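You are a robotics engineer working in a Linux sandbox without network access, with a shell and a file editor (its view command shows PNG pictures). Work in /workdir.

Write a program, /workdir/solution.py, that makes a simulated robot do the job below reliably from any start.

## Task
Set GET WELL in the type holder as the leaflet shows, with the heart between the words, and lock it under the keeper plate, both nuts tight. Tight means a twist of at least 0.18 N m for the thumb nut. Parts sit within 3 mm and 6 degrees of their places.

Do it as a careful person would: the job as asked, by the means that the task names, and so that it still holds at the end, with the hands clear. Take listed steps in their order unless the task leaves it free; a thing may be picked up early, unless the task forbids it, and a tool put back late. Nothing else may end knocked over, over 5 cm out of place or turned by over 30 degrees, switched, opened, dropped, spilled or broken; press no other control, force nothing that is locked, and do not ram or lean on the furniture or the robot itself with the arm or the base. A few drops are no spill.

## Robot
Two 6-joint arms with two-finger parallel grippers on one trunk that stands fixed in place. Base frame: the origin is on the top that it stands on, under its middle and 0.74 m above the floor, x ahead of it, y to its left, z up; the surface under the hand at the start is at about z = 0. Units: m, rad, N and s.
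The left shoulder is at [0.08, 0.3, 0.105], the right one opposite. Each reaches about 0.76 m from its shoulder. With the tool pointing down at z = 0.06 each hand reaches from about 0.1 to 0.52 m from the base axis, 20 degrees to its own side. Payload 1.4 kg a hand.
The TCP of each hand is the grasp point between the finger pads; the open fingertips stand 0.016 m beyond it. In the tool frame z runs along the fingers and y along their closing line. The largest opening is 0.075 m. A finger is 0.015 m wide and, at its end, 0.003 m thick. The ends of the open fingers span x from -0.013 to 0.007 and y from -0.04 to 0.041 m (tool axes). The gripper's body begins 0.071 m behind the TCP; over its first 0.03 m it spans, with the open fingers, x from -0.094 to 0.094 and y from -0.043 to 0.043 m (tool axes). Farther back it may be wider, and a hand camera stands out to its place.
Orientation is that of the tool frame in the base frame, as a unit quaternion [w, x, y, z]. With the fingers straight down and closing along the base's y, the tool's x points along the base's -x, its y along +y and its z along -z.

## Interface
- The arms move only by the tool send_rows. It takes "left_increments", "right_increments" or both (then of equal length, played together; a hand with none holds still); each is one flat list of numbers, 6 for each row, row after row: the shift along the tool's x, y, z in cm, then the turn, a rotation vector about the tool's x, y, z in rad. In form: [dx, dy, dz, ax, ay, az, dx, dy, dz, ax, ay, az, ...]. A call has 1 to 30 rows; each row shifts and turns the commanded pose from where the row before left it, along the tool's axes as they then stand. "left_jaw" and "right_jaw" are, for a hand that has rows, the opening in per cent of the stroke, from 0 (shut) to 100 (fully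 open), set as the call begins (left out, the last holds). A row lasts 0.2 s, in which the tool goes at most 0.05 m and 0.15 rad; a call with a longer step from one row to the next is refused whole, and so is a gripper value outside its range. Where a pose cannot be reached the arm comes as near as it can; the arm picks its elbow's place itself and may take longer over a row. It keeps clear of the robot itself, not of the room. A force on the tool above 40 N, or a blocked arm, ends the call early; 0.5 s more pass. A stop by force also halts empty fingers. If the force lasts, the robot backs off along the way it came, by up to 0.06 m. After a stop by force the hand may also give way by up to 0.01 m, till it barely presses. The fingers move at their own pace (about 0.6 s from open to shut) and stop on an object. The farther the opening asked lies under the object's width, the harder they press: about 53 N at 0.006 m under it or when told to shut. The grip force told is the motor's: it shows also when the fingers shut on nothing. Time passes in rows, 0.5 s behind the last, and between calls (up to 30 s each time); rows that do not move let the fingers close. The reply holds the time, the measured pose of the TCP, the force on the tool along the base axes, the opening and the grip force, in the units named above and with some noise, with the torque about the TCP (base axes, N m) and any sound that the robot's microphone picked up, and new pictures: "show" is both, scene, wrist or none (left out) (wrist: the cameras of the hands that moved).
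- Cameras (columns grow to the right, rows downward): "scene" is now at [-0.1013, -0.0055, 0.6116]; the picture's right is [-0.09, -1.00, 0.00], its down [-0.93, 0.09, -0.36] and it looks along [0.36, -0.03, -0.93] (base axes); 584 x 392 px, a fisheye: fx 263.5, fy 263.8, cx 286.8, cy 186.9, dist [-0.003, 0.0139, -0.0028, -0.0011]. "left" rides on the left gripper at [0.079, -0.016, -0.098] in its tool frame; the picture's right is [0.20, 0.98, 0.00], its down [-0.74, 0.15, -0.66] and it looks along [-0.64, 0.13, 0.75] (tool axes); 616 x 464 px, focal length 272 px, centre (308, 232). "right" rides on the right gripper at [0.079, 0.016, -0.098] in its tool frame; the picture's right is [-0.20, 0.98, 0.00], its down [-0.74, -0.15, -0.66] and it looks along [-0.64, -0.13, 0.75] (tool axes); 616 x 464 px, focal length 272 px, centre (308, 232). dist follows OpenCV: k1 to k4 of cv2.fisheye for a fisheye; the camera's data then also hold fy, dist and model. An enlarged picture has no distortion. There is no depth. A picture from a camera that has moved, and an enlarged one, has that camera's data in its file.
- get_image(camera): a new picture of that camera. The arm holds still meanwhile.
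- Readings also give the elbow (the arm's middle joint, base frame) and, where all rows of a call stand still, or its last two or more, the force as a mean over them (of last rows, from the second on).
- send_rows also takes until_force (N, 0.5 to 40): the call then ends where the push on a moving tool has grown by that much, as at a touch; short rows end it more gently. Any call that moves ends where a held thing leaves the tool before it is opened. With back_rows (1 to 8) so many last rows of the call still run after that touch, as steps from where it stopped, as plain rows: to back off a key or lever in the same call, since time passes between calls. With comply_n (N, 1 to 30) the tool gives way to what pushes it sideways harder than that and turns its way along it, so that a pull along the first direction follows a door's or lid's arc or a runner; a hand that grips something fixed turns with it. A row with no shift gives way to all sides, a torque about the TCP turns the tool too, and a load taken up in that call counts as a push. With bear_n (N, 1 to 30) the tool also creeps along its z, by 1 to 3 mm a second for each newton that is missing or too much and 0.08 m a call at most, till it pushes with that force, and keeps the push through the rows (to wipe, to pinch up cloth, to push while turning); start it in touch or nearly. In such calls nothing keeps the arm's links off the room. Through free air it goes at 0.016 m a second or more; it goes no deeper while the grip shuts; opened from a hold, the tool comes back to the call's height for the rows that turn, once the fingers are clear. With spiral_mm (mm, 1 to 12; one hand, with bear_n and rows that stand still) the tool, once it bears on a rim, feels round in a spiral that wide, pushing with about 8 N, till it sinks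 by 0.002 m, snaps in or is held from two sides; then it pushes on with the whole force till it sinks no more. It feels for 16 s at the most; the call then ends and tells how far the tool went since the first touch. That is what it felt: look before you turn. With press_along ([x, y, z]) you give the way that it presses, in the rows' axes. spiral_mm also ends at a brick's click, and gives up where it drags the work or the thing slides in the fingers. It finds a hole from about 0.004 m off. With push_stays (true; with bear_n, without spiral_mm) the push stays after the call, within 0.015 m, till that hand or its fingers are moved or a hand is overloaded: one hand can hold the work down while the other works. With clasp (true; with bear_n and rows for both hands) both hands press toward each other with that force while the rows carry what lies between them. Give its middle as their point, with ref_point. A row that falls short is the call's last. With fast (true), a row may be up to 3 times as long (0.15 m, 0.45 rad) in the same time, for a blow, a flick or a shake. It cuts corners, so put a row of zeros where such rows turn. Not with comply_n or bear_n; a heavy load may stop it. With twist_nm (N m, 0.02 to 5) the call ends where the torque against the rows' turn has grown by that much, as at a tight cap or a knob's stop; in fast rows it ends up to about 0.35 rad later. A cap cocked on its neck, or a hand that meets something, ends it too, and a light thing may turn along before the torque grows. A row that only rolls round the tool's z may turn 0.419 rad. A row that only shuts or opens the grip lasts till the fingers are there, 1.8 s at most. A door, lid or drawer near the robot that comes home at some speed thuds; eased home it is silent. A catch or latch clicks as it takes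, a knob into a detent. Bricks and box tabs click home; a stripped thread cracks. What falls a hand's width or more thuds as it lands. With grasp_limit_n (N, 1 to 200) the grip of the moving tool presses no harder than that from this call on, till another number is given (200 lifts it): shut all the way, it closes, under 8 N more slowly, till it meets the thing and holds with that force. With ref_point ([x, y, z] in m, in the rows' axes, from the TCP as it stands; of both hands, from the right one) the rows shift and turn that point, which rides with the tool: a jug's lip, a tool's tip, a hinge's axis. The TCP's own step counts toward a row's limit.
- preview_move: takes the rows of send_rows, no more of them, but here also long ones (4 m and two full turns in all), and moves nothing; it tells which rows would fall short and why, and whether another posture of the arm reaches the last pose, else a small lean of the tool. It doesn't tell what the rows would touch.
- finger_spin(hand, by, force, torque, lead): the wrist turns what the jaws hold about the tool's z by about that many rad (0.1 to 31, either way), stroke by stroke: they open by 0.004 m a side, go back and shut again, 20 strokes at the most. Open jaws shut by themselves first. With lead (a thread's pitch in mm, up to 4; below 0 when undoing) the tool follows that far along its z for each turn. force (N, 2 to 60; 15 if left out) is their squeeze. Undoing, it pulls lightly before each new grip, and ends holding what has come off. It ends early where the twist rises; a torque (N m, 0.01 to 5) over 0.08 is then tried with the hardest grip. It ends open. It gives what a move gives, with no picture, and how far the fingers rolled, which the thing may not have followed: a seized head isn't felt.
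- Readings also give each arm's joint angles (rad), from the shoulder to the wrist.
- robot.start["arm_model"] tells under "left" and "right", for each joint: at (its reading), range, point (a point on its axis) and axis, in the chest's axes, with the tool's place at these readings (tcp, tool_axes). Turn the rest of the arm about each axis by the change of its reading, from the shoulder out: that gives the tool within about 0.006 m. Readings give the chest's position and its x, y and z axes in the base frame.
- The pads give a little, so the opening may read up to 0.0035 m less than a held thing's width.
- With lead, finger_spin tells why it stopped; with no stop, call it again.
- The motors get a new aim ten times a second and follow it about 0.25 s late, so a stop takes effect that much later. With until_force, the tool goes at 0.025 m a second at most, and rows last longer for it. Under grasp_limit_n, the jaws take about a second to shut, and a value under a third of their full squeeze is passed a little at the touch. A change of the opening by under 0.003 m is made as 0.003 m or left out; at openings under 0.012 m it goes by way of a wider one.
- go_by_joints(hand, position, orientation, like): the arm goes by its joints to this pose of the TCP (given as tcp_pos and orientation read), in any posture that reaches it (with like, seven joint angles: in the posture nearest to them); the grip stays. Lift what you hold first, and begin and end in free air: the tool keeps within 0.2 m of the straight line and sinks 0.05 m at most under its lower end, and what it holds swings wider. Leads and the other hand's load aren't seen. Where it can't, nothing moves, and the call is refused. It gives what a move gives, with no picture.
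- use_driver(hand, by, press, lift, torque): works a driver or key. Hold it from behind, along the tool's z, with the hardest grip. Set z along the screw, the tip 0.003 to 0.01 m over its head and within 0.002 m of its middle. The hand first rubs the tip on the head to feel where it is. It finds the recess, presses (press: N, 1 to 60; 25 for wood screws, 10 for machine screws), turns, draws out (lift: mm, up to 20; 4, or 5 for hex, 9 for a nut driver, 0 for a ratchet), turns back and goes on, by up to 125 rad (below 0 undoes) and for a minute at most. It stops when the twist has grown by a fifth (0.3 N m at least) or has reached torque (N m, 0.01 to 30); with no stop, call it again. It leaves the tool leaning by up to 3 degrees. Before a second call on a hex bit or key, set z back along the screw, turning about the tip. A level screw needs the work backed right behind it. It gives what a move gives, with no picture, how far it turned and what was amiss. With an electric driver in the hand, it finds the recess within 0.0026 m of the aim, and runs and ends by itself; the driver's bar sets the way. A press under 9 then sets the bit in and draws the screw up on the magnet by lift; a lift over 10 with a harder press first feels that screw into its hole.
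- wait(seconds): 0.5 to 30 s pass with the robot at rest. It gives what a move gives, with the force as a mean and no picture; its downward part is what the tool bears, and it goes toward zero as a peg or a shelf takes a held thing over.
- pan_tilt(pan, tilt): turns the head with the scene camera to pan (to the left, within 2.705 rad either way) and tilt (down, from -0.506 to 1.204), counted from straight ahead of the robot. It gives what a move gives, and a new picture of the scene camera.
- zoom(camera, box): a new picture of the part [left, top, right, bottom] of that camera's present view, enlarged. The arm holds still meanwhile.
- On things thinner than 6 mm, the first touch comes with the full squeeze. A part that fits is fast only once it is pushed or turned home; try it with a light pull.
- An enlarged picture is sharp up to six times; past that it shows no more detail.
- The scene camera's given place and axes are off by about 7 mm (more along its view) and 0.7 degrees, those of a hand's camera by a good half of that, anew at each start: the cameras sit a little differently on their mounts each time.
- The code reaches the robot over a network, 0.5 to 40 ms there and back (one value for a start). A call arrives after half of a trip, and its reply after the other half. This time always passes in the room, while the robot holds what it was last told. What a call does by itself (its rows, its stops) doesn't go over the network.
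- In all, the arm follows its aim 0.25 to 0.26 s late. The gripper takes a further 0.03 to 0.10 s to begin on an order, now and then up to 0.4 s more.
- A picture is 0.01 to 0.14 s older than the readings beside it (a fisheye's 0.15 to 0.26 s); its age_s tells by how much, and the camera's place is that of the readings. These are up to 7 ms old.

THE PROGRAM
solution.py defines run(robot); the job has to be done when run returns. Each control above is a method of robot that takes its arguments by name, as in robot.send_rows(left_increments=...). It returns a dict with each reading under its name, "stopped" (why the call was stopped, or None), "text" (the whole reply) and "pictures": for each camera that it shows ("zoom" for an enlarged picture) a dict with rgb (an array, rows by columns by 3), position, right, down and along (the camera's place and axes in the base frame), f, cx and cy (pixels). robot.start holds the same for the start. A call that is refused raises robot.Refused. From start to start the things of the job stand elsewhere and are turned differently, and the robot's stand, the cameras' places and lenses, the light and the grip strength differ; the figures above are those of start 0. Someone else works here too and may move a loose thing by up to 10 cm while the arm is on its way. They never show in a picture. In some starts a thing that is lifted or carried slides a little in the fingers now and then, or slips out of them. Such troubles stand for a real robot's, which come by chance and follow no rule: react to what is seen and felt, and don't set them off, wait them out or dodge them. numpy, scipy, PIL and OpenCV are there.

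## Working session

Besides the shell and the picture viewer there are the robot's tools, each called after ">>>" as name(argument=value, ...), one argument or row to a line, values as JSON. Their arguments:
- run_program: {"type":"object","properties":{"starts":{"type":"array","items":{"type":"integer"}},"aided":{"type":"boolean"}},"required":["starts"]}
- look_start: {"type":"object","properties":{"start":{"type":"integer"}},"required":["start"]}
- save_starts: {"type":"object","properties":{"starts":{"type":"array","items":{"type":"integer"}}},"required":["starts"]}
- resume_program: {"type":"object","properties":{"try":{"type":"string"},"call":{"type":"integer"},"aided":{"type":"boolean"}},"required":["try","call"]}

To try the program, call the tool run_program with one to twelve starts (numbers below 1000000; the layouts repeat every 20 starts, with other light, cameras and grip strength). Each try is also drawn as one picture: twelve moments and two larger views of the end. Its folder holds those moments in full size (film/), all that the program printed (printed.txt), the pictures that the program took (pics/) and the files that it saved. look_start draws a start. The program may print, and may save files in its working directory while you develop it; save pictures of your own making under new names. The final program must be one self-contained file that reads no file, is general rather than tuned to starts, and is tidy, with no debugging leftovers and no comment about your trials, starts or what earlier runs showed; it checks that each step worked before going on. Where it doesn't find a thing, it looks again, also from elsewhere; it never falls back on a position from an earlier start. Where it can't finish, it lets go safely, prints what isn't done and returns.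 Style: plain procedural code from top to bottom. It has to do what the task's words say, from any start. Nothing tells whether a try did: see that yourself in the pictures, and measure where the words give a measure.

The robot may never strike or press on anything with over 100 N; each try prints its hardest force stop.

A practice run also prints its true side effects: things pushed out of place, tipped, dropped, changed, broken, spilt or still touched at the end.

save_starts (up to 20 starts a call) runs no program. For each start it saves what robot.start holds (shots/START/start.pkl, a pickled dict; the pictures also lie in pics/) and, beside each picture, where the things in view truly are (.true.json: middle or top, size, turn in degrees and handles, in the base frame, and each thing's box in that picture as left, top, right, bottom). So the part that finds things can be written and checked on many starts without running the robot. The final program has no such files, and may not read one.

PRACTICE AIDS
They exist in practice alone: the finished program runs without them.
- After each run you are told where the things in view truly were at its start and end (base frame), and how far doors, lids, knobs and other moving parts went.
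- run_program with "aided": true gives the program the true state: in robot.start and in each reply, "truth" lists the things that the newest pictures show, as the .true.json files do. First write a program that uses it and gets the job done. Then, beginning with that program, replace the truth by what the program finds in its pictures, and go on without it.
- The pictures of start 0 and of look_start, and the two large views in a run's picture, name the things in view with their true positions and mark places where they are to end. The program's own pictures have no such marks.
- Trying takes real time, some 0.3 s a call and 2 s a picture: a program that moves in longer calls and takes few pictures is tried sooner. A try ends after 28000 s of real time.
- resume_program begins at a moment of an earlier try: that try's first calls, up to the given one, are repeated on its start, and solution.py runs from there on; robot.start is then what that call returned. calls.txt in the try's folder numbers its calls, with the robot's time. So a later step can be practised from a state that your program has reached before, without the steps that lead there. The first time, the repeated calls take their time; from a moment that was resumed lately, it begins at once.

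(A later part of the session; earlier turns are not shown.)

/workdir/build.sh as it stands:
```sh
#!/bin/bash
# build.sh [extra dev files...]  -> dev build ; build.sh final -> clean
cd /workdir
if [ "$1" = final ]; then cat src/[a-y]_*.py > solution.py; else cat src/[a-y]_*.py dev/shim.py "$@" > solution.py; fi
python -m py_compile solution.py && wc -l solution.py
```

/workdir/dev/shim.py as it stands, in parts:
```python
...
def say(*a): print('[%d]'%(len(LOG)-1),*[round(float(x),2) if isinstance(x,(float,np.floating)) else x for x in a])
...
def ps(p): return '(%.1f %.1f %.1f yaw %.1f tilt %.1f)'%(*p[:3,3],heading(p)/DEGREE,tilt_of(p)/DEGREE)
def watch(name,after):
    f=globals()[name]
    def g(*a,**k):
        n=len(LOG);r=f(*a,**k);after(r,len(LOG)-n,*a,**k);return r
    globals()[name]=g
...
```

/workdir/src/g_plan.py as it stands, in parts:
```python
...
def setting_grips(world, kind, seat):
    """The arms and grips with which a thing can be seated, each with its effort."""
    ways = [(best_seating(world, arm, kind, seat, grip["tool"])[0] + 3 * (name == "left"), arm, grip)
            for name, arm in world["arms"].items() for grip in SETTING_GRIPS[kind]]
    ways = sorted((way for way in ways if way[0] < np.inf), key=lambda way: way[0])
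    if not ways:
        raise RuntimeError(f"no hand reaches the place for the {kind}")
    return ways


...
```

```bash
cd /workdir; cat >> dev/w1.py <<'E'
watch('fit_arm',lambda r,n,arm,S:say('calibrated',arm['name'],arm['offsets']*1e3,arm['mount'][:3,3],'grid',ps(arm['grid']),len(S)))
E
sed -i 's/grip\["tool"\])\[0\] + 3 \* (name == "left")/grip["tool"])[0] + 12 * (name == "left")/' src/g_plan.py; ./build.sh dev/w1.py
```

```text
1651 solution.py
```

>>> run_program(
  starts=[6,3],
)

```text
start 6: the program ran to its end; ended at 921 s after 646 calls; force stops 0; side effects: none; picture: runs/010_start6/film.png
truly, at the start (base frame, m): type holder middle [0.294, -0.201, 0.026], turned 103.0 degrees; letter g block middle [0.124, 0.055, 0.013], turned 87.0 degrees; letter t block middle [0.201, 0.103, 0.019], turned 128.0 degrees; letter w block middle [0.486, -0.212, 0.019], turned 83.0 degrees; letter e block middle [0.311, 0.028, 0.019], turned -165.0 degrees; letter l block middle [0.269, -0.568, 0.019], turned 56.0 degrees; letter l block middle [0.367, 0.113, 0.019], turned -138.0 degrees; keeper plate middle [0.425, -0.23, 0.018], turned -90.0 degrees; thumb nut middle [0.395, 0.04, 0.015], turned -90.0 degrees; thumb nut middle [0.395, -0.5, 0.015], turned -90.0 degrees; plate rest middle [0.425, -0.23, 0.011], turned -90.0 degrees; gingham middle [0.298, 0.314, 0.024], its own corners [[0.328, 0.411, 0.003], [0.226, 0.351, 0.001], [0.268, 0.374, 0.027], [0.417, 0.231, 0.001]], 22% lying open; project board middle [0.475, -0.23, 0.003], turned -90.0 degrees; letter c block middle [0.32, -0.43, 0.019], turned -83.0 degrees; leaflet middle [0.656, -0.23, 0.139], turned -90.0 degrees; letter f block middle [0.32, -0.03, 0.019], turned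 -90.0 degrees
truly, at the end (base frame, m): type holder middle [0.294, -0.201, 0.026], turned 103.0 degrees; letter g block middle [0.124, 0.055, 0.013], turned 87.0 degrees; letter e block middle [0.266, -0.461, 0.019], turned -139.0 degrees; letter t block middle [0.201, 0.103, 0.019], turned 128.0 degrees; heart block middle [0.272, -0.512, 0.019], turned -80.0 degrees; letter w block middle [0.486, -0.212, 0.019], turned 83.0 degrees; letter e block middle [0.311, 0.028, 0.019], turned -165.0 degrees; letter l block middle [0.269, -0.568, 0.019], turned 56.0 degrees; letter l block middle [0.367, 0.113, 0.019], turned -138.0 degrees; keeper plate middle [0.425, -0.23, 0.018], turned -90.0 degrees; thumb nut middle [0.395, 0.04, 0.015], turned -90.0 degrees; thumb nut middle [0.395, -0.5, 0.015], turned -90.0 degrees; letter c block middle [0.32, -0.43, 0.019], turned -83.0 degrees; gingham middle [0.298, 0.314, 0.024], its own corners [[0.328, 0.411, 0.003], [0.226, 0.351, 0.001], [0.268, 0.374, 0.027], [0.417, 0.231, 0.001]], 22% lying open; plate rest middle [0.425, -0.23, 0.011], turned -90.0 degrees

start 3: the program ran to its end; ended at 1099 s after 946 calls; force stops 0; side effects: none; picture: runs/010_start3/film.png
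truly, at the start (base frame, m): type holder middle [0.305, -0.13, 0.026], turned -90.0 degrees; letter g block middle [0.457, 0.071, 0.019], turned -130.0 degrees; letter e block middle [0.162, -0.464, 0.013], turned -8.0 degrees; letter t block middle [0.423, 0.211, 0.019], turned -117.0 degrees; letter w block middle [0.473, -0.32, 0.019], turned -117.0 degrees; letter e block middle [0.363, 0.093, 0.019], turned -1.0 degrees; letter l block middle [0.471, -0.393, 0.019], turned 176.0 degrees; letter l block middle [0.242, 0.057, 0.019], turned -67.0 degrees; keeper plate middle [0.425, -0.13, 0.018], turned -90.0 degrees; thumb nut middle [0.395, 0.14, 0.015], turned -90.0 degrees; thumb nut middle [0.395, -0.4, 0.015], turned -90.0 degrees; letter c block middle [0.32, -0.33, 0.019], turned -83.0 degrees; gingham middle [0.298, 0.414, 0.024], its own corners [[0.328, 0.511, 0.003], [0.226, 0.451, 0.001], [0.268, 0.474, 0.027], [0.417, 0.331, 0.001]], 22% lying open; plate rest middle [0.425, -0.13, 0.011], turned -90.0 degrees; project board middle [0.475, -0.13, 0.003], turned -90.0 degrees; letter f block middle [0.32, 0.07, 0.019], turned -90.0 degrees
truly, at the end (base frame, m): type holder middle [0.305, -0.13, 0.026], turned -90.0 degrees; letter e block middle [0.305, -0.159, 0.029], turned -90.0 degrees; letter l block middle [0.305, -0.199, 0.029], turned -90.0 degrees; letter l block middle [0.305, -0.179, 0.029], turned -90.0 degrees; keeper plate middle [0.305, -0.131, 0.031], turned -90.0 degrees; thumb nut middle [0.305, -0.025, 0.063], turned 135.0 degrees; thumb nut middle [0.305, -0.026, 0.045], turned -104.0 degrees; gingham middle [0.298, 0.414, 0.024], its own corners [[0.328, 0.511, 0.003], [0.226, 0.451, 0.001], [0.268, 0.474, 0.027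], [0.417, 0.331, 0.001]], 22% lying open; letter c block middle [0.32, -0.33, 0.019], turned -83.0 degrees
```

```bash
cd /workdir; grep -v '^$' runs/010_start6/printed.txt | cut -c1-220 | head -30; echo; grep -v '^$' runs/010_start3/printed.txt | cut -c1-220 | head -60
```

```text
[21] calibrated left [  0.    -8.12   1.   -70.93   6.64 -24.45] [  80.83  -13.41 -104.19] grid (14.1 -29.7 0.0 yaw 0.1 tilt 0.0) 7
[39] calibrated right [  0.    -3.7    3.8  -17.61 -26.87 -33.09] [ 79.3   14.77 -98.72] grid (26.8 19.6 0.0 yaw -0.3 tilt 0.0) 7
[51] things ['holder 0.00 [ 354 -194]', 'plate 0.00 [ 418 -236]', 'C 0.95 [ 316 -438]', 'heart 0.97 [ 267 -520]', 'E 0.95 [ 261 -468]', 'nut 0.00 [ 392 -510]', 'T 0.98 [200  98]', 'G 0.96 [120  49]', 'W 0.90 [ 484 -221]'
[55] things ['holder 0.00 [ 354 -194]', 'plate 0.00 [ 418 -236]', 'C 0.95 [ 316 -438]', 'heart 0.97 [ 267 -520]', 'E 0.95 [ 261 -468]', 'nut 0.00 [ 399 -503]!', 'T 0.98 [200  98]', 'G 0.96 [120  49]', 'W 0.90 [ 484 -221]
[57] things ['holder 0.00 [ 354 -194]', 'plate 0.00 [ 418 -236]', 'C 0.95 [ 316 -438]', 'heart 0.97 [ 267 -520]', 'E 0.95 [ 261 -468]', 'nut 0.00 [ 399 -503]!', 'T 0.98 [200  98]', 'G 0.96 [120  49]', 'W 0.90 [ 484 -221]
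[72] things ['plate 0.00 [ 418 -236]', 'C 0.95 [ 316 -438]', 'heart 0.97 [ 267 -520]', 'E 0.95 [ 261 -468]', 'nut 0.00 [ 399 -503]!', 'T 0.98 [200  98]', 'G 0.96 [120  49]', 'W 0.90 [ 484 -221]', 'nut 0.00 [ 317 -313]', 
[86] things ['plate 0.00 [ 418 -236]', 'C 0.95 [ 316 -438]', 'heart 0.97 [ 267 -520]', 'E 0.95 [ 261 -468]', 'nut 0.00 [ 399 -503]!', 'T 0.98 [200  98]', 'G 0.96 [120  49]', 'W 0.90 [ 484 -221]', 'nut 0.00 [ 317 -313]', 
[100] things ['plate 0.00 [ 418 -236]', 'C 0.95 [ 316 -438]', 'heart 0.97 [ 267 -520]', 'E 0.95 [ 261 -468]', 'nut 0.00 [ 399 -503]!', 'T 0.98 [200  98]', 'G 0.96 [120  49]', 'W 0.91 [ 484 -221]', 'nut 0.00 [ 316 -313]',
Trying again, as the type holder is not where the scene camera shows it.
[100] recovered n0.60 n0.90 n0.90 n0.89 n0.60 n0.90
[114] things ['plate 0.00 [ 418 -236]', 'C 0.95 [ 316 -437]', 'heart 0.97 [ 267 -520]', 'E 0.96 [ 261 -468]', 'nut 0.00 [ 399 -503]!', 'T 0.98 [200  98]', 'G 0.96 [120  49]', 'W 0.91 [ 484 -221]', 'nut 0.00 [ 316 -313]',
[128] things ['plate 0.00 [ 418 -236]', 'C 0.95 [ 316 -437]', 'heart 0.97 [ 267 -520]', 'E 0.96 [ 261 -468]', 'nut 0.00 [ 399 -503]!', 'T 0.98 [200  98]', 'G 0.96 [120  49]', 'W 0.91 [ 484 -221]', 'nut 0.00 [ 316 -313]',
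[142] things ['plate 0.00 [ 418 -236]', 'C 0.94 [ 316 -437]', 'heart 0.97 [ 267 -520]', 'E 0.96 [ 261 -468]', 'nut 0.00 [ 399 -503]!', 'T 0.98 [200  98]', 'G 0.96 [120  49]', 'W 0.91 [ 484 -221]', 'nut 0.00 [ 316 -313]',
Trying again, as the type holder is not where the scene camera shows it.
[142] recovered n0.46 n0.90 n0.90 n0.90 n0.46 n0.90
[156] things ['plate 0.00 [ 418 -236]', 'C 0.94 [ 316 -437]', 'heart 0.97 [ 267 -520]', 'E 0.96 [ 261 -468]', 'nut 0.00 [ 399 -503]!', 'T 0.98 [200  98]', 'G 0.96 [120  49]', 'W 0.91 [ 484 -221]', 'nut 0.00 [ 316 -313]',
[170] things ['plate 0.00 [ 418 -236]', 'C 0.94 [ 316 -437]', 'heart 0.97 [ 267 -520]', 'E 0.96 [ 261 -468]', 'nut 0.00 [ 399 -503]!', 'T 0.98 [200  98]', 'G 0.96 [120  49]', 'W 0.91 [ 484 -221]', 'nut 0.00 [ 316 -313]',
[184] things ['plate 0.00 [ 418 -236]', 'C 0.94 [ 316 -437]', 'heart 0.97 [ 267 -520]', 'E 0.96 [ 261 -468]', 'nut 0.00 [ 399 -503]!', 'T 0.98 [200  98]', 'G 0.96 [120  49]', 'W 0.91 [ 484 -221]', 'nut 0.00 [ 316 -313]',
Trying again, as the type holder is not where the scene camera shows it.
[184] recovered n0.53 n0.90 n0.90 n0.90 n0.57 n0.90
[198] things ['plate 0.00 [ 418 -236]', 'C 0.94 [ 316 -437]', 'heart 0.97 [ 267 -520]', 'E 0.96 [ 261 -468]', 'nut 0.00 [ 399 -503]!', 'T 0.98 [200  98]', 'G 0.96 [120  49]', 'W 0.91 [ 484 -221]', 'nut 0.00 [ 316 -313]',
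[212] things ['plate 0.00 [ 418 -236]', 'C 0.94 [ 316 -437]', 'heart 0.97 [ 267 -520]', 'E 0.96 [ 261 -468]', 'nut 0.00 [ 399 -503]!', 'T 0.98 [200  98]', 'G 0.96 [120  49]', 'W 0.91 [ 484 -221]', 'nut 0.00 [ 316 -313]',
[226] things ['plate 0.00 [ 418 -236]', 'C 0.94 [ 316 -437]', 'heart 0.97 [ 267 -520]', 'E 0.96 [ 261 -468]', 'nut 0.00 [ 399 -503]!', 'T 0.98 [200  98]', 'G 0.97 [120  49]', 'W 0.91 [ 484 -221]', 'nut 0.00 [ 317 -313]',
Trying again, as the type holder is not where the scene camera shows it.
[226] recovered n0.63 n0.91 n0.91 n0.91 n0.60 n0.91
[240] things ['plate 0.00 [ 418 -236]', 'C 0.94 [ 316 -437]', 'heart 0.97 [ 267 -520]', 'E 0.95 [ 261 -467]', 'nut 0.00 [ 399 -503]!', 'T 0.98 [200  98]', 'G 0.97 [120  49]', 'W 0.91 [ 484 -221]', 'nut 0.00 [ 317 -313]',
[254] things ['plate 0.00 [ 418 -236]', 'C 0.94 [ 316 -437]', 'heart 0.97 [ 267 -520]', 'E 0.95 [ 261 -467]', 'nut 0.00 [ 399 -503]!', 'T 0.98 [200  98]', 'G 0.97 [120  49]', 'W 0.91 [ 484 -221]', 'nut 0.00 [ 317 -313]',
[268] things ['plate 0.00 [ 418 -236]', 'C 0.94 [ 316 -437]', 'heart 0.97 [ 267 -520]', 'E 0.95 [ 261 -467]', 'nut 0.00 [ 399 -503]!', 'T 0.98 [200  98]', 'G 0.97 [120  49]', 'W 0.91 [ 484 -221]', 'nut 0.00 [ 317 -313]',
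Trying again, as the type holder is not where the scene camera shows it.
[268] recovered n0.61 n0.90 n0.90 n0.89 n0.66 n0.90

[19] calibrated left [  0.    -4.54  19.87  55.06 -13.17 -13.46] [ 77.84 -15.85 -92.38] grid (1.9 18.9 0.0 yaw -0.4 tilt 0.0) 7
[36] calibrated right [  0.    -3.88   3.69 -23.33  -1.72 -20.12] [  82.21   23.5  -102.82] grid (25.6 20.3 0.0 yaw 0.2 tilt 0.0) 7
[48] things ['holder 0.00 [ 313 -132]', 'plate 0.00 [ 430 -131]', 'heart 0.97 [ 274 -489]', 'L 0.95 [ 486 -397]', 'nut 0.00 [ 409 -403]', 'W 0.88 [ 487 -323]', 'C 0.96 [ 332 -334]', 'G 0.95 [463  71]', 'T 0.98 [425 209]'
[52] things ['holder 0.00 [ 313 -132]', 'plate 0.00 [ 430 -131]', 'heart 0.97 [ 274 -489]', 'L 0.95 [ 486 -397]', 'nut 0.00 [ 402 -398]!', 'W 0.88 [ 487 -323]', 'C 0.96 [ 332 -334]', 'G 0.95 [463  71]', 'T 0.98 [425 209]
[54] things ['holder 0.00 [ 313 -132]', 'plate 0.00 [ 430 -131]', 'heart 0.97 [ 274 -489]', 'L 0.95 [ 486 -397]', 'nut 0.00 [ 402 -398]!', 'W 0.88 [ 487 -323]', 'C 0.96 [ 332 -334]', 'G 0.95 [463  71]', 'T 0.98 [425 209]
[57] holder (311.9 -129.6 22.9 yaw -89.9 tilt 0.2) h0.84
[58] grip block:G (462.6 70.7 5.5 yaw -129.5 tilt 0.2) right w 18 relay lean 22 previews 1
[61]  found True block:G (461.7 72.0 6.1 yaw -129.5 tilt 0.1) m 2.15 0.81 b0.33
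[80]  picked 19 gap 17.0 held off [-0.7  0.1 -0.2] [-0.  -0.6 -0.2] b0.84 b0.49 b0.74 b0.76 b0.75 b0.75 b0.65 b0.60 b0.54 b0.51 b0.61 b0.76
[81]  spot (295.0 -381.0 5.0 yaw 119.8 tilt 0.1)
[92]   pressed 2 [-0.9 -0.1  2.4  0.1  0.1  0.1] [0.3, 1.1, 2.0]
[94]  laid 14
[95] grip block:G (294.0 -381.1 6.0 yaw 119.9 tilt 0.0) right w 18 set lean 0 previews 1
[98]  found True block:G (294.6 -381.6 6.0 yaw 119.8 tilt 0.2) m 2.25 0.90 b0.27
[107]  picked 9 gap 17.0 held off [-0.6  0.1 -0.3] [-0.1 -0.4 -0. ] b0.86 b0.88 b0.92
Trying again, as the type holder is not where it was.
[110] recovered h0.76 h0.68 h0.68 h0.77 h0.77 h0.81
[112] holder (311.1 -128.7 23.0 yaw -89.9 tilt 0.1) h0.84
[115]   sight [ -2.5  -0.5 -34.2] max 2.6 held off [-0.6  0.1 -0.3] [-0.1 -0.5  0.1] (310.9 -128.9 23.3 yaw -89.9 tilt 0.1) h0.81 h0.92 b0.93 F [0.4, -0.3, 0.2]
[119]   sight [ -0.5  -0.4 -16.9] max 0.6 held off [-0.6  0.1 -0.3] [-0.1 -0.4  0. ] (311.0 -128.7 23.2 yaw -89.9 tilt 0.1) h0.81 h0.91 b0.90 F [0.9, 0.3, 0.7]
[126]   sight [ 1.   0.6 -9.1] max 1.2 held off [-0.6  0.1 -0.3] [-0.2 -0.4  0. ] (311.1 -128.7 23.2 yaw -89.9 tilt 0.1) h0.82 h0.89 b0.90 F [0.5, 0.1, -1.3]
[129]   sight [ 0.9  0.8 -9.2] max 1.2 held off [-0.6  0.1 -0.3] [-0.1 -0.4  0.1] (311.1 -128.6 23.2 yaw -89.9 tilt 0.1) h0.82 h0.90 b0.92 F [1.2, 0.9, -0.8]
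[135]   sight [-0.2  0.3 -9.3] max 0.3 held off [-0.6  0.1 -0.3] [-0.1 -0.4  0.1] (310.9 -128.8 23.0 yaw -89.9 tilt 0.1) h0.82 h0.89 b0.91 F [-0.8, -0.5, -0.6]
[140]   pressed 5 [-0.   0.4  1.8  0.3 -0.  -0.1] [0.4, -0.5, 2.9]
[142]   sight [-0.8  0.2  0.1] max 0.8 held off [-0.7  0.  -0.1] [-0.2 -0.7 -0.1] (311.1 -128.6 23.2 yaw -89.9 tilt 0.1) h0.82 h0.86 b0.86 F [0.4, -0.5, 2.9]
[146]  sits True [ 0.   0.1 -0.5 -0.  -0.   0.1] h0.80 b0.82
[147] grip block:E (367.9 91.6 4.8 yaw 0.2 tilt 0.8) right w 16 relay lean 19 previews 1
[150]  found True block:E (368.5 94.3 6.2 yaw -0.6 tilt 0.3) m 2.16 0.82 b0.35
[170]  picked 20 gap 15.4 held off [-0.   0.2 -0.1] [-0.   0.4 -0.1] b0.77 b0.75 b0.75 b0.75 b0.71 b0.51 b0.69 b0.63 b0.52 b0.75 b0.48 b0.75
[171]  spot (278.9 -428.8 5.3 yaw -150.1 tilt 1.1)
[179]   pressed 3 [-1.1  0.   2.   0.1  0.   0.1] [0.6, -1.1, 0.3]
[181]  laid 11
[182] grip block:E (169.1 -463.1 0.2 yaw -8.0 tilt 0.1) right w 16 relay lean 0 previews 1
[185]  found True block:E (169.0 -462.6 0.6 yaw -8.1 tilt 0.4) m 2.21 0.90 b0.30
[194]  picked 9 gap 15.4 held off [-0.5  0.1  1. ] [-0.   0.2 -0.2] b0.82 b0.85 b0.90
[195]  spot (279.0 -349.0 5.1 yaw 119.8 tilt 0.2)
[202]   pressed 3 [ 0.1  0.8  2.2  0.  -0.2  0.2] [0.8, -0.5, 3.1]
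[204]  laid 10
[205] grip block:E (279.2 -348.2 6.0 yaw 120.0 tilt 0.0) right w 18 set lean 0 previews 1
[208]  found True block:E (279.3 -347.2 6.2 yaw 120.0 tilt 0.0) m 2.26 0.91 b0.32
[218]  picked 10 gap 17.0 held off [-0.2  0.2  0. ] [-0.1 -0.1  0.2] b0.84 b0.89 b0.92
[221]   sight [ -1.1   0.6 -34.1] max 1.4 held off [-0.3  0.2  0.2] [ 0.1 -0.2  0.4] (310.9 -128.9 23.3 yaw -89.9 tilt 0.1) h0.83 h0.90 b0.91 F [0.0, 0.0, -0.6]
[224]   sight [  0.3   1.1 -16.5] max 1.2 held off [-0.1  0.2 -0.1] [-0.  -0.2  0.3] (310.7 -129.0 23.2 yaw -89.9 tilt 0.1) h0.82 h0.88 b0.89 F [-0.2, 0.8, 0.1]
[227]   sight [ 0.2  0.9 -9.8] max 1.0 held off [-0.2  0.1  0. ] [-0.2 -0.2  0.2] (310.8 -128.9 23.1 yaw -89.9 tilt 0.1) h0.82 h0.87 b0.88 F [-0.1, 0.2, -0.1]
[232]   pressed 5 [-0.   0.2  2.5 -0.1 -0.1  0.1] [-0.1, -0.1, 2.6]
[234]   sight [-0.7  0.3 -0.4] max 0.8 held off [-0.7 -0.1  0.9] [-0.4 -0.5 -0.1] (311.1 -128.6 23.1 yaw -89.9 tilt 0.1) h0.83 h0.87 b0.72 F [-0.1, -0.1, 2.6]
[238]  sits True [-0.3  0.1 -0.3 -0.1 -0.2  0.1] h0.80 b0.83
[241] grip block:T (424.8 209.1 6.2 yaw -116.6 tilt 0.3) left w 16 relay lean 8 previews 3
[244]  found True block:T (405.9 207.3 6.0 yaw -117.2 tilt 0.1) m 2.28 0.94 b0.30
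[245] grip block:T (405.9 207.3 6.0 yaw -117.2 tilt 0.1) left w 16 relay lean 8 previews 1
[248]  found True block:T (406.0 207.5 6.1 yaw -117.3 tilt 0.2) m 2.17 0.91 b0.26
[262]  picked 14 gap 15.4 held off [-0.1  0.   1.1] [ 0.  -0.1  0.1] b0.81 b0.72 b0.86
[263]  spot (246.9 115.1 5.1 yaw -119.9 tilt 0.6)
[270]   pressed 3 [ 0.4 -0.4  3.   0.1 -0.2 -0.1] [1.0, 0.2, 0.4]
[272]  laid 10
[275] grip block:T (247.4 114.7 6.0 yaw -120.0 tilt 0.0) right w 18 set lean 12 previews 3
[279]  found True block:T (270.3 117.7 6.2 yaw -119.4 tilt 0.1) m 2.25 0.89 b0.42
[280] grip block:T (270.3 117.7 6.2 yaw -119.4 tilt 0.1) right w 18 set lean 12 previews 1
[283]  found True block:T (270.5 117.8 6.2 yaw -119.4 tilt 0.1) m 2.25 0.85 b0.27
[297]  picked 14 gap 17.0 held off [ 0.1  0.2 -1.5] [ 0.2 -0.1  0.2] b0.87 b0.89 b0.88
```

View /workdir/runs/010_start3/film.png

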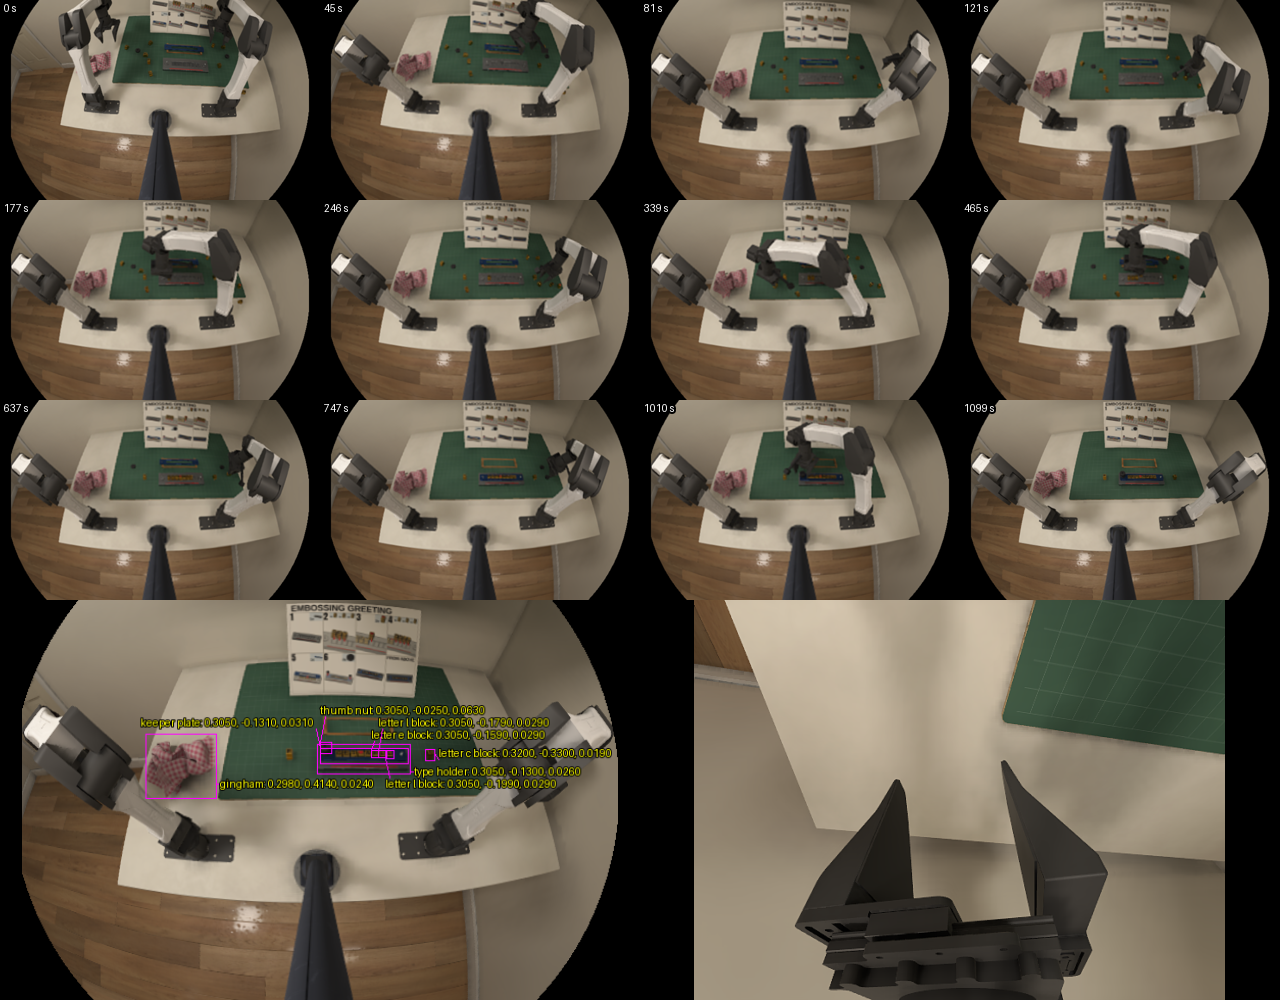

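```bash
cd /workdir; grep -v '^$' runs/010_start3/printed.txt | cut -c1-200 | grep -v '^left_\|^right_\(ori\|joint\|elb\)\|^chest\|^head' | awk '/grip plate/{p=1} p' | head -120; grep -c sight runs/010_start3/printed.txt;  grep -v '^$' runs/010_start3/printed.txt | grep 'Trying\|sits\|calls' | cut -c1-150
```

```text
[699] grip plate:None (430.0 -131.0 15.0 yaw -88.9 tilt 0.0) right w 40 set lean 0 previews 1
[701]  found True plate:None (431.2 -128.3 15.1 yaw -89.9 tilt 0.1) m 0.00 0.00 p0.95
[716]  picked 15 gap 39.0 held off [ 0.6  0.2 -0.7] [0.1 0.1 0.2] p0.91 p0.90 p0.92
[718]   sight [ -1.6   0.1 -40.9  -1.6   0.  -42. ] max 1.6 held off [ 0.5  0.2 -0.6] [0.  0.1 0.2] (311.2 -128.8 23.3 yaw -89.9 tilt 0.1) h0.77 h0.82 p0.90 F [0.4, 0.8, -0.8]
[720]   sight [ -0.1   0.6 -26.5  -0.1   0.4 -26.9] max 0.6 held off [ 0.5  0.3 -0.7] [0.3 0.2 0.2] (311.1 -128.8 23.5 yaw -89.8 tilt 0.1) h0.85 p0.91 F [0.7, -0.1, -0.8]
[724]   sight [  0.1  -0.8 -18.1   0.1  -0.3 -18.8] max 0.8 held off [ 0.6  0.3 -0.9] [0.2 0.2 0.2] (311.1 -128.8 23.5 yaw -89.8 tilt 0.2) h0.84 p0.90 F [0.0, -0.1, -2.3]
[732]   pressed 8 [ 0.3  0.5  1.7 -0.  -0.2  0. ] [-1.0, -0.8, 1.6]
[733]   sight [ 0.5  0.5  0.2  0.5 -0.1 -0.3] max 0.7 held off [ 0.6  0.2 -0.5] [0.5 0.1 0.2] (311.2 -128.8 23.3 yaw -89.8 tilt 0.1) h0.84 p0.78 F [-1.0, -0.8, 1.6]
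[736]  sits True [-0.5 -0.3  0.  -0.1  0.1  0.3] h0.67 p0.94
[737] grip nut:None (400.6 138.9 3.6 yaw -120.0 tilt 0.4) right w 28 relay lean 22 previews 1
[740]  found True nut:None (400.2 141.3 6.0 yaw -120.0 tilt 0.3) m 1.52 0.00 n0.86
[761]  picked 21 gap 26.9 held off [4.6 0.1 5.3] [-0.1  0.8  0. ] n0.83 n0.85 n0.87
[762]  spot (326.8 -413.1 6.2 yaw -150.0 tilt 1.2)
[769]   pressed 3 [ 0.6 -0.2  1.5  0.   0.3  0.1] [0.5, -0.3, 0.1]
[771]  laid 10
[772] grip nut:None (401.7 -397.8 5.1 yaw -120.0 tilt 0.2) right w 28 set lean 0 previews 1
[775]  found True nut:None (402.0 -398.2 5.5 yaw -120.0 tilt 0.2) m 1.86 0.00 n0.70
[786]  picked 11 gap 26.6 held off [0.6 0.2 0.2] [ 0.1 -0.  -0. ] n0.65 n0.75 n0.78 n0.78 n0.78 n0.78 n0.78 n0.78 n0.78 n0.78 n0.78 n0.78
[789]   sight [  1.3   1.  -37.9] max 1.6 held off [0.6 0.3 0.2] [ 0.   0.1 -0. ] (311.3 -128.9 23.4 yaw -89.8 tilt 0.1) h0.86 h0.81 n0.83 F [-0.6, -0.9, -1.3]
[792]   sight [  1.6   0.8 -22.9] max 1.8 held off [0.6 0.3 0.1] [ 0.1  0.1 -0. ] (311.3 -129.3 23.0 yaw -89.6 tilt 0.0) h0.84 h0.75 n0.84 F [-0.2, 0.8, 0.3]
[797]   sight [  0.3   0.4 -12.5] max 0.6 held off [0.6 0.2 0.2] [ 0.1  0.1 -0. ] (311.5 -128.8 22.9 yaw -89.7 tilt 0.2) h0.86 h0.80 n0.83 F [-1.0, 0.2, -0.9]
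[799]   pressed 2 [ 0.2  0.1 -0.5  0.2 -0.1 -0.2] [0.9, 0.6, 0.5]
[801]   sight [-0.2  0.  -7.5] max 0.4 held off [0.3 0.2 0.3] [0.1 1.4 0. ] (311.4 -128.7 23.1 yaw -89.8 tilt 0.3) h0.86 h0.81 n0.83 F [0.9, 0.6, 0.5]
time: 850.9
right_tcp_pos: [0.2838, -0.0106, 0.0414]
right_force: [0.7, 0.7, 2.3]
right_mean force: [0.25, 0.57, 1.99]
right_ft_torque: [0.01, -0.01, 0.02]
right_finger_gap: 0.0
right_gripper_force: 3.4
fingers rolled: 11.345
strokes: 5
stopped: the grip shut on nothing the grip shut on nothing
time: 870.6
right_tcp_pos: [0.3034, 0.0047, 0.0332]
right_force: [0.4, 0.1, 0.4]
right_mean force: [0.19, 0.29, 0.43]
right_ft_torque: [0.0, 0.03, -0.04]
right_finger_gap: 0.0
right_gripper_force: 10.9
fingers rolled: 3.491
strokes: 2
stopped: the grip shut on nothing the grip shut on nothing
time: 872.7
right_tcp_pos: [0.3034, 0.0047, 0.0332]
right_force: [0.2, -0.3, 0.5]
right_mean force: [0.15, 0.26, 0.04]
right_ft_torque: [0.0, -0.01, 0.01]
right_finger_gap: 0.0
right_gripper_force: 11.3
fingers rolled: 0.0
strokes: 0
stopped: the jaws are shut, and hold nothing the jaws are shut, and hold nothing
time: 874.8
right_tcp_pos: [0.3034, 0.0046, 0.0331]
right_force: [-0.3, -0.9, 0.2]
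right_mean force: [0.14, -0.01, 0.28]
right_ft_torque: [-0.03, 0.0, 0.0]
right_finger_gap: 0.0
right_gripper_force: 10.5
fingers rolled: 0.0
strokes: 0
stopped: the jaws are shut, and hold nothing the jaws are shut, and hold nothing
time: 876.9
right_tcp_pos: [0.3032, 0.0047, 0.0331]
right_force: [-0.6, 0.0, 0.6]
right_mean force: [-0.04, -0.11, 0.04]
right_ft_torque: [0.0, 0.02, -0.01]
right_finger_gap: 0.0
right_gripper_force: 10.5
fingers rolled: 0.0
strokes: 0
stopped: the jaws are shut, and hold nothing the jaws are shut, and hold nothing
[815]  sits False [-0.  -0.2  4.4 -3.1  3.1 -0. ] h0.77 n0.37
Trying again, as the nut does not sit right.
[816] recovered 
[817] grip nut:None (311.1 -24.9 38.8 yaw -60.0 tilt 4.3) right w 28 set lean 4 previews 1
[820]  found False nut:None (311.1 -24.9 38.8 yaw -60.0 tilt 4.3) m 1.86 0.00 n0.30
[823] things ['holder 0.00 [ 311 -129]!', 'C 0.96 [ 332 -334]', 'F 0.98 [325  68]', 'nut 0.00 [ 327 -413]']
[824] grip nut:None (327.3 -413.3 6.0 yaw -119.9 tilt 0.0) right w 28 set lean 0 previews 1
[827]  found True nut:None (328.2 -412.9 5.7 yaw -119.9 tilt 0.4) m 2.01 0.00 n0.79
[837]  picked 10 gap 26.6 held off [ 0.1  0.2 -0.8] [-0.2  0.1 -0. ] n0.68 n0.73 n0.76 n0.76 n0.76 n0.76 n0.76 n0.76 n0.76 n0.75 n0.76 n0.76
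[840]   sight [  0.2   1.  -40.7] max 1.1 held off [ 0.   0.1 -0.8] [-0.2 -0.  -0. ] (311.1 -128.8 23.2 yaw -89.9 tilt 0.2) h0.81 h0.64 n0.82 F [-1.6, -2.2, 0.0]
[844]   sight [ -0.1   1.7 -22.4] max 1.8 held off [ 0.   0.2 -0.7] [ 0.  0. -0.] (311.3 -128.9 23.1 yaw -89.9 tilt 0.2) h0.84 h0.73 n0.82 F [1.0, 1.6, 4.6]
[852]   sight [ -0.3   1.6 -22.5] max 1.7 held off [ 0.2  0.2 -0.9] [ 0.  -0.1 -0. ] (311.4 -128.9 23.0 yaw -89.9 tilt 0.4) h0.84 h0.76 n0.81 F [0.2, 1.8, 19.0]
[860]   sight [ -0.6   1.6 -22.6] max 1.8 held off [ 0.2  0.2 -0.8] [ 0.1 -0.2 -0. ] (311.3 -128.9 23.0 yaw -89.9 tilt 0.4) h0.85 h0.79 n0.80 F [-0.2, 2.2, 21.1]
[868]   sight [ -0.8   1.5 -22.6] max 1.8 held off [ 0.1  0.2 -0.7] [ 0.1 -0.5 -0. ] (311.1 -129.1 23.0 yaw -90.0 tilt 0.5) h0.85 h0.78 n0.83 F [-0.7, 3.0, 22.8]
[876]   sight [ -1.    1.3 -22.6] max 1.8 held off [ 0.2  0.2 -0.8] [ 0.3 -0.6  0. ] (311.2 -129.1 22.9 yaw -90.0 tilt 0.5) h0.85 h0.79 n0.81 F [-2.8, 0.9, 16.9]
[884]   sight [ -0.9   1.1 -22.2] max 1.5 held off [ 0.3  0.3 -0.8] [ 0.3 -0.6  0. ] (311.2 -129.3 23.0 yaw -90.0 tilt 0.4) h0.85 h0.78 n0.81 F [-1.1, 4.0, 22.5]
[890]   pressed 6 [-1.9 -1.9 14.6  0.8 -0.4  0. ] [-1.3, 2.6, 24.2]
[892]   sight [ -1.5   1.  -22.4] max 1.9 held off [ 0.3  0.2 -0.7] [ 0.3 -0.8 -0. ] (311.3 -129.2 22.8 yaw -90.0 tilt 0.4) h0.85 h0.78 n0.80 F [-1.3, 2.6, 24.2]
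time: 1009.8
right_tcp_pos: [0.3126, -0.0229, 0.0541]
right_force: [1.0, 1.7, -0.1]
right_mean force: [1.26, 1.33, 0.33]
right_ft_torque: [-0.03, 0.01, 0.04]
right_finger_gap: 0.063
right_gripper_force: 0.0
fingers rolled: 14.486
strokes: 6 None
time: 1039.1
right_tcp_pos: [0.3087, -0.0229, 0.0481]
right_force: [0.3, 1.6, 0.3]
right_mean force: [0.94, 1.26, 0.41]
right_ft_torque: [0.0, -0.02, -0.01]
right_finger_gap: 0.0637
right_gripper_force: 0.1
fingers rolled: 0.314
strokes: 2
stopped: the twist at the wrist rose to the torque asked for the twist at the wrist rose to the torque asked for
[900]  sits True [-0.1 -0.2  0.7 -1.6 -0.9  0. ] h0.80 n0.35
[913] things ['holder 0.00 [ 311 -129]!', 'C 0.96 [ 333 -334]', 'F 0.98 [325  68]']
[915] things ['holder 0.00 [ 311 -129]!', 'C 0.96 [ 333 -334]', 'F 0.98 [325  68]']
[917] things ['holder 0.00 [ 311 -129]!', 'C 0.96 [ 333 -334]', 'F 0.98 [325  68]']
[929] things ['holder 0.00 [ 311 -129]!', 'C 0.96 [ 332 -334]', 'F 0.98 [325  68]']
[934] things ['holder 0.00 [ 311 -129]!', 'C 0.96 [ 332 -334]', 'F 0.98 [325  68]']
[936] things ['holder 0.00 [ 311 -129]!', 'C 0.96 [ 332 -334]', 'F 0.98 [325  68]']
[940] things ['holder 0.00 [ 311 -129]!', 'C 0.96 [ 332 -334]', 'F 0.98 [325  68]']
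[945] things ['holder 0.00 [ 311 -129]!', 'C 0.96 [ 332 -334]', 'F 0.98 [325  68]']
Not done: the right nut; the nut is not to be found.
70
Trying again, as the type holder is not where it was.
[146]  sits True [ 0.   0.1 -0.5 -0.  -0.   0.1] h0.80 b0.82
[238]  sits True [-0.3  0.1 -0.3 -0.1 -0.2  0.1] h0.80 b0.83
[333]  sits True [-0.3  0.2  0.3  0.1  0.3  0. ] h0.83 b0.88
Trying again, as the block does not go home.
Trying again, as the block does not go home.
Trying again, as the block has slid in the fingers.
[466]  sits True [ 0.2  0.1 -0.   0.6 -0.2 -0.1] h0.81 b0.81
[506]  sits True [-0.4  0.1 -0.4 -0.1 -0.1  0.1] h0.84 b0.83
[545]  sits True [-0.6  0.5 -0.1  0.  -0.   0. ] h0.81 b0.84
[588]  sits True [ 0.2  0.6  0.7  1.9 -0.2 -0.9] h0.83 b0.66
Trying again, as the block does not go home.
[698]  sits True [ 0.3  0.6  0.7  2.1 -0.1 -0.7] h0.81 b0.67
[736]  sits True [-0.5 -0.3  0.  -0.1  0.1  0.3] h0.67 p0.94
[815]  sits False [-0.  -0.2  4.4 -3.1  3.1 -0. ] h0.77 n0.37
Trying again, as the nut does not sit right.
[900]  sits True [-0.1 -0.2  0.7 -1.6 -0.9  0. ] h0.80 n0.35
calls 947 cpu 62
```

```bash
cd /workdir; grep -v '^$' runs/010_start3/printed.txt | cut -c1-200 | awk '/^\[333\]/{p=1} /^\[699\]/{p=0} p' | sed 's/(31[01].[0-9] -12[89].[0-9]/(/; s/yaw -[0-9.]* tilt [0-9.]*) h/h/' | grep -v 'found\|spot\|laid'
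```

```text
[333]  sits True [-0.3  0.2  0.3  0.1  0.3  0. ] h0.83 b0.88
[334] grip block:heart (274.5 -489.2 6.4 yaw -100.8 tilt 0.3) right w 18 set lean 12 previews 1
[348]  picked 11 gap 17.0 held off [-0.1  0.1  0.4] [-0.   0.3 -0. ] b0.85 b0.87 b0.87
[351]   sight [  3.   -0.5 -33.5] max 3.0 held off [-0.   0.1  0.2] [-0.   0.3  0.1] ( 23.3 h0.84 h0.93 b0.89 F [0.4, 0.4, -0.2]
[356]   sight [  0.8   0.7 -16.9] max 1.2 held off [0.  0.1 0.2] [0.  0.3 0.1] ( 23.2 h0.82 h0.92 b0.90 F [0.0, -0.2, -2.8]
[364]   sight [ 1.   0.  -9.2] max 1.0 held off [-0.   0.1  0.3] [-0.1  0.3  0.1] ( 23.1 h0.82 h0.91 b0.92 F [-0.3, 0.4, -1.8]
[369]   pressed 5 [ 0.6  0.2  5.4  0.2 -0.2  0. ] [0.7, 2.9, 7.1]
[371]   sight [-0.5 -0.1 -3.3] max 0.5 held off [-0.1  0.1  0.4] [0.  0.3 0.1] ( 23.2 h0.81 h0.91 b0.91 F [0.7, 2.9, 7.1]
Trying again, as the block does not go home.
[372] recovered 
[375]   sight [  1.1   0.8 -31.5] max 1.5 held off [-0.   0.1  0.3] [0.  0.3 0.1] ( 23.3 h0.84 h0.94 b0.89 F [0.9, 0.7, -1.5]
[378]   sight [  1.1   0.6 -17.8] max 1.3 held off [-0.1  0.1  0.3] [-0.   0.3  0.1] ( 23.5 h0.81 h0.93 b0.92 F [0.4, 0.7, -0.5]
[386]   sight [ -1.9  -0.8 -10.5] max 2.1 held off [-0.1  0.1  0.3] [-0.   0.3  0.2] ( 23.2 h0.82 h0.91 b0.89 F [-1.7, -1.3, -1.3]
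[391]   sight [ 0.4  0.2 -9.3] max 0.5 held off [-0.   0.1  0.3] [-0.1  0.3  0.1] ( 23.1 h0.81 h0.91 b0.93 F [-0.5, -0.7, -1.2]
[396]   pressed 5 [ 0.4 -0.3  5.7  0.1 -0.2 -0.2] [0.3, 1.2, 7.8]
[398]   sight [-0.6  0.2 -3.6] max 0.7 held off [-0.1  0.1  0.4] [-0.1  0.1 -0. ] ( 23.2 h0.81 h0.91 b0.92 F [0.3, 1.2, 7.8]
Trying again, as the block does not go home.
[399] recovered 
[402]   sight [  1.1  -0.  -33.1] max 1.2 held off [-0.   0.2  0.2] [0.  0.3 0.1] ( 23.9 h0.84 h0.93 b0.89 F [-0.2, 1.4, 0.3]
[407]   sight [ -1.2   0.4 -16.6] max 1.2 held off [-0.   0.1  0.3] [-0.   0.3  0.1] ( 23.2 h0.83 h0.92 b0.91 F [-0.2, 0.3, -0.8]
Trying again, as the block has slid in the fingers.
[408] recovered 
[419]   pressed 3 [ 0.8 -1.4  2.3 -0.1 -0.1 -0.3] [0.8, -2.1, 2.6]
[422] grip block:heart (311.9 -398.4 6.0 yaw 59.8 tilt 0.0) right w 18 set lean 0 previews 1
[437]  picked 12 gap 17.0 held off [0.1 0.2 0.3] [ 0.5 -0.2 -0.1] b0.87 b0.89 b0.90
[441]   sight [  0.5   0.1 -36. ] max 0.5 held off [0.1 0.3 0.3] [ 0.6 -0.5  0.3] ( 23.3 h0.83 h0.90 b0.90 F [0.5, 1.0, 0.6]
[444]   sight [  0.2   0.4 -17.8] max 0.5 held off [0.1 0.3 0.3] [ 0.6 -0.2  0.1] ( 23.2 h0.83 h0.89 b0.93 F [-0.5, -0.4, -0.2]
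[452]   sight [-0.6  1.2 -8.6] max 1.4 held off [0.1 0.2 0.2] [ 0.5 -0.4 -0. ] ( 23.2 h0.83 h0.88 b0.92 F [2.0, 1.1, -0.2]
[455]   sight [ 0.5 -0.1 -9.6] max 0.5 held off [0.1 0.3 0.3] [ 0.5 -0.3  0. ] ( 23.1 h0.83 h0.89 b0.92 F [-0.2, -1.5, -0.7]
[460]   pressed 5 [-0.3 -0.1  2.2 -0.2  0.2  0.2] [1.1, 1.5, 2.4]
[462]   sight [-0.8  0.3 -0.2] max 0.9 held off [-0.3  0.1  1. ] [ 0.2 -0.8 -0.3] ( 23.2 h0.83 h0.88 b0.74 F [1.1, 1.5, 2.4]
[466]  sits True [ 0.2  0.1 -0.   0.6 -0.2 -0.1] h0.81 b0.81
[467] grip block:W (486.6 -323.0 4.6 yaw -119.4 tilt 0.4) right w 18 set lean 0 previews 1
[482]  picked 12 gap 17.0 held off [-0.2  0.1  0.1] [-0.2 -0.1  0.2] b0.88 b0.86 b0.87
[485]   sight [ -0.9   0.2 -35.4] max 1.0 held off [-0.2  0.1  0.1] [-0.2 -0.1  0.2] ( 23.3 h0.84 h0.92 b0.91 F [0.2, 0.5, -0.2]
[488]   sight [  0.6  -0.5 -17.1] max 0.8 held off [-0.2  0.1  0.1] [-0.3 -0.1  0.1] ( 23.5 h0.84 h0.92 b0.90 F [0.6, 0.0, 0.6]
[496]   sight [ 0.4  0.7 -8.2] max 0.9 held off [-0.2  0.1  0. ] [-0.3 -0.2  0.2] ( 23.2 h0.83 h0.91 b0.89 F [-0.7, -0.4, -1.5]
[500]   pressed 4 [-0.1  0.1  2.   0.  -0.1 -0.1] [0.4, 0.9, 4.2]
[502]   sight [-0.5  0.3 -0.2] max 0.6 held off [-0.6 -0.1  0.7] [-0.5 -0.3  0.1] ( 23.3 yaw -89.8 tilt 0.1) b0.69 b0.53 b0.75 F [0.4, 0.9, 4.2]
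[506]  sits True [-0.4  0.1 -0.4 -0.1 -0.1  0.1] h0.84 b0.83
[507] grip block:E (277.8 -428.8 6.0 yaw -150.0 tilt 0.0) right w 18 set lean 0 previews 1
[523]  picked 13 gap 17.0 held off [ 0.4  0.2 -1.1] [ 0.5 -0.1  0.2] b0.87 b0.90 b0.90
[526]   sight [ -2.2  -1.9 -35.3] max 2.9 held off [ 0.4  0.3 -1. ] [ 0.7 -0.2  0.4] ( 23.2 h0.84 h0.93 b0.93 F [0.8, -1.1, -0.4]
[530]   sight [  0.2   0.5 -16.5] max 0.6 held off [ 0.4  0.3 -1. ] [ 0.7 -0.1  0.3] ( 23.2 h0.83 h0.91 b0.91 F [-0.3, -0.1, 0.0]
[534]   sight [-0.1  0.2 -9.5] max 0.3 held off [ 0.3  0.3 -0.9] [ 0.7 -0.1  0.3] ( 23.2 h0.83 h0.92 b0.91 F [1.0, 0.1, 0.4]
[539]   pressed 5 [ 0.1 -0.6  2.8  0.1 -0.  -0.1] [-0.1, 1.2, 5.3]
[541]   sight [ 0.9  0.4 -0.7] max 1.0 held off [-1.6  0.2 -0.4] [0.5 5.1 0.1] ( 23.2 yaw -89.8 tilt 0.1) b0.71 b0.76 b0.76 F [-0.1, 1.2, 5.3]
[545]  sits True [-0.6  0.5 -0.1  0.  -0.   0. ] h0.81 b0.84
[546] grip block:L (248.5 53.6 3.6 yaw -69.6 tilt 1.3) right w 18 set lean 1 previews 1
[553] things ['holder 0.00 [ 311 -129]!', 'plate 0.00 [ 430 -131]', 'L 0.95 [ 486 -397]', 'nut 0.00 [ 402 -398]!', 'C 0.96 [ 332 -334]', 'F 0.98 [325  68]', 'nut 0.00 [401 139]', 'L 0.90 [221   3]!']
[554] grip block:L (220.8 2.9 6.0 yaw -55.4 tilt 0.1) right w 18 set lean 0 previews 1
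[568]  picked 11 gap 17.0 held off [ 0.3  0.2 -0.4] [-0.   0.2  0.1] b0.92 b0.91 b0.87
[571]   sight [  0.7  -1.2 -37.5] max 1.4 held off [ 0.2  0.1 -0.3] [-0.1  0.3  0.1] ( 23.3 h0.85 h0.94 b0.93 F [0.3, -0.1, -0.1]
[574]   sight [  0.1   0.4 -17.8] max 0.5 held off [ 0.2  0.1 -0.3] [-0.1  0.3  0. ] ( 23.2 h0.84 h0.93 b0.91 F [0.8, -0.3, -0.1]
[577]   sight [ 0.4 -0.  -9.4] max 0.4 held off [ 0.2  0.1 -0.3] [-0.1  0.2  0. ] ( 23.4 h0.83 h0.94 b0.93 F [0.1, 0.4, 1.0]
[582]   pressed 5 [ 0.4  0.6  2.4  0.1 -0.2  0. ] [-1.4, 0.9, 4.3]
[584]   sight [ 1.  -0.3 -0.6] max 1.2 held off [-1.9 -0.2  0.6] [-0.8  5.6 -0.4] ( 23.2 yaw -89.8 tilt 0.1) b0.69 b0.77 b0.77 F [-1.4, 0.9, 4.3]
[588]  sits True [ 0.2  0.6  0.7  1.9 -0.2 -0.9] h0.83 b0.66
[589] grip block:L (486.3 -396.7 4.3 yaw 177.4 tilt 0.5) right w 18 set lean 13 previews 1
[611]  picked 19 gap 17.0 held off [0.8 0.1 0.7] [0.  0.1 0.2] b0.89 b0.89 b0.93
[614]   sight [ -3.3   0.2 -34.3] max 3.3 held off [1.  0.2 0.5] [ 0.2 -0.1  0.4] ( 23.1 h0.86 h0.89 b0.90 F [0.3, -0.2, -0.2]
[618]   sight [ -1.1  -0.8 -16.9] max 1.4 held off [0.9 0.2 0.5] [0.3 0.1 0.4] ( 23.1 h0.87 h0.88 b0.92 F [0.2, -0.9, -0.6]
[626]   sight [ 0.6  1.6 -9.8] max 1.8 held off [0.8 0.2 0.7] [0.3 0.1 0.2] ( 23.0 h0.86 h0.86 b0.91 F [0.3, -0.3, 0.3]
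[631]   sight [ 0.9  0.9 -9. ] max 1.3 held off [0.9 0.2 0.5] [0.1 0.  0.2] ( 23.0 h0.86 h0.84 b0.91 F [-1.2, -0.4, -1.1]
[639]   sight [ 0.4  0.5 -9.2] max 0.7 held off [1.  0.2 0.5] [0.  0.  0.2] ( 22.9 h0.86 h0.86 b0.90 F [-1.2, -1.1, -1.8]
[644]   pressed 5 [-0.2 -0.3  2.2 -0.1 -0.1  0.2] [0.1, 0.8, 4.9]
[646]   sight [ 3.7  0.4 -6.4] max 3.9 held off [7.9 0.1 6.8] [-0.  -4.5  0.2] ( 22.8 yaw -89.8 tilt 0.2) b0.53 b0.58 b0.76 F [0.1, 0.8, 4.9]
Trying again, as the block does not go home.
[647] recovered 
[655]   pressed 3 [ 0.5 -0.6  2.1  0.1 -0.3 -0.4] [-0.2, -0.4, 4.9]
[658] grip block:L (327.8 -413.6 6.0 yaw 179.8 tilt 0.0) right w 18 set lean 0 previews 1
[673]  picked 12 gap 17.0 held off [0.2 0.2 0.8] [0.2 0.1 0.2] b0.87 b0.91 b0.92
[676]   sight [ -0.2  -2.  -36. ] max 2.0 held off [0.2 0.2 0.8] [0.1 0.1 0.3] ( 23.0 h0.86 h0.94 b0.94 F [0.2, -0.3, 0.3]
[679]   sight [ -1.1   1.1 -16.6] max 1.6 held off [0.2 0.2 0.8] [0.1 0.1 0.2] ( 23.6 h0.84 h0.92 b0.93 F [0.2, -0.1, 0.0]
[687]   sight [  0.    0.8 -10.1] max 0.8 held off [0.2 0.1 0.9] [0.  0.1 0.2] ( 23.0 h0.84 h0.92 b0.93 F [1.9, 0.6, -0.8]
[692]   pressed 5 [-0.7  0.3  2.4  0.1 -0.3  0.2] [0.0, -0.3, 2.4]
[694]   sight [-0.3  0.2 -0.2] max 0.5 held off [-0.1  0.1  1.2] [0.2 0.  0.1] ( 22.9 h0.82 h0.87 b0.77 F [0.0, -0.3, 2.4]
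[698]  sits True [ 0.3  0.6  0.7  2.1 -0.1 -0.7] h0.81 b0.67
```

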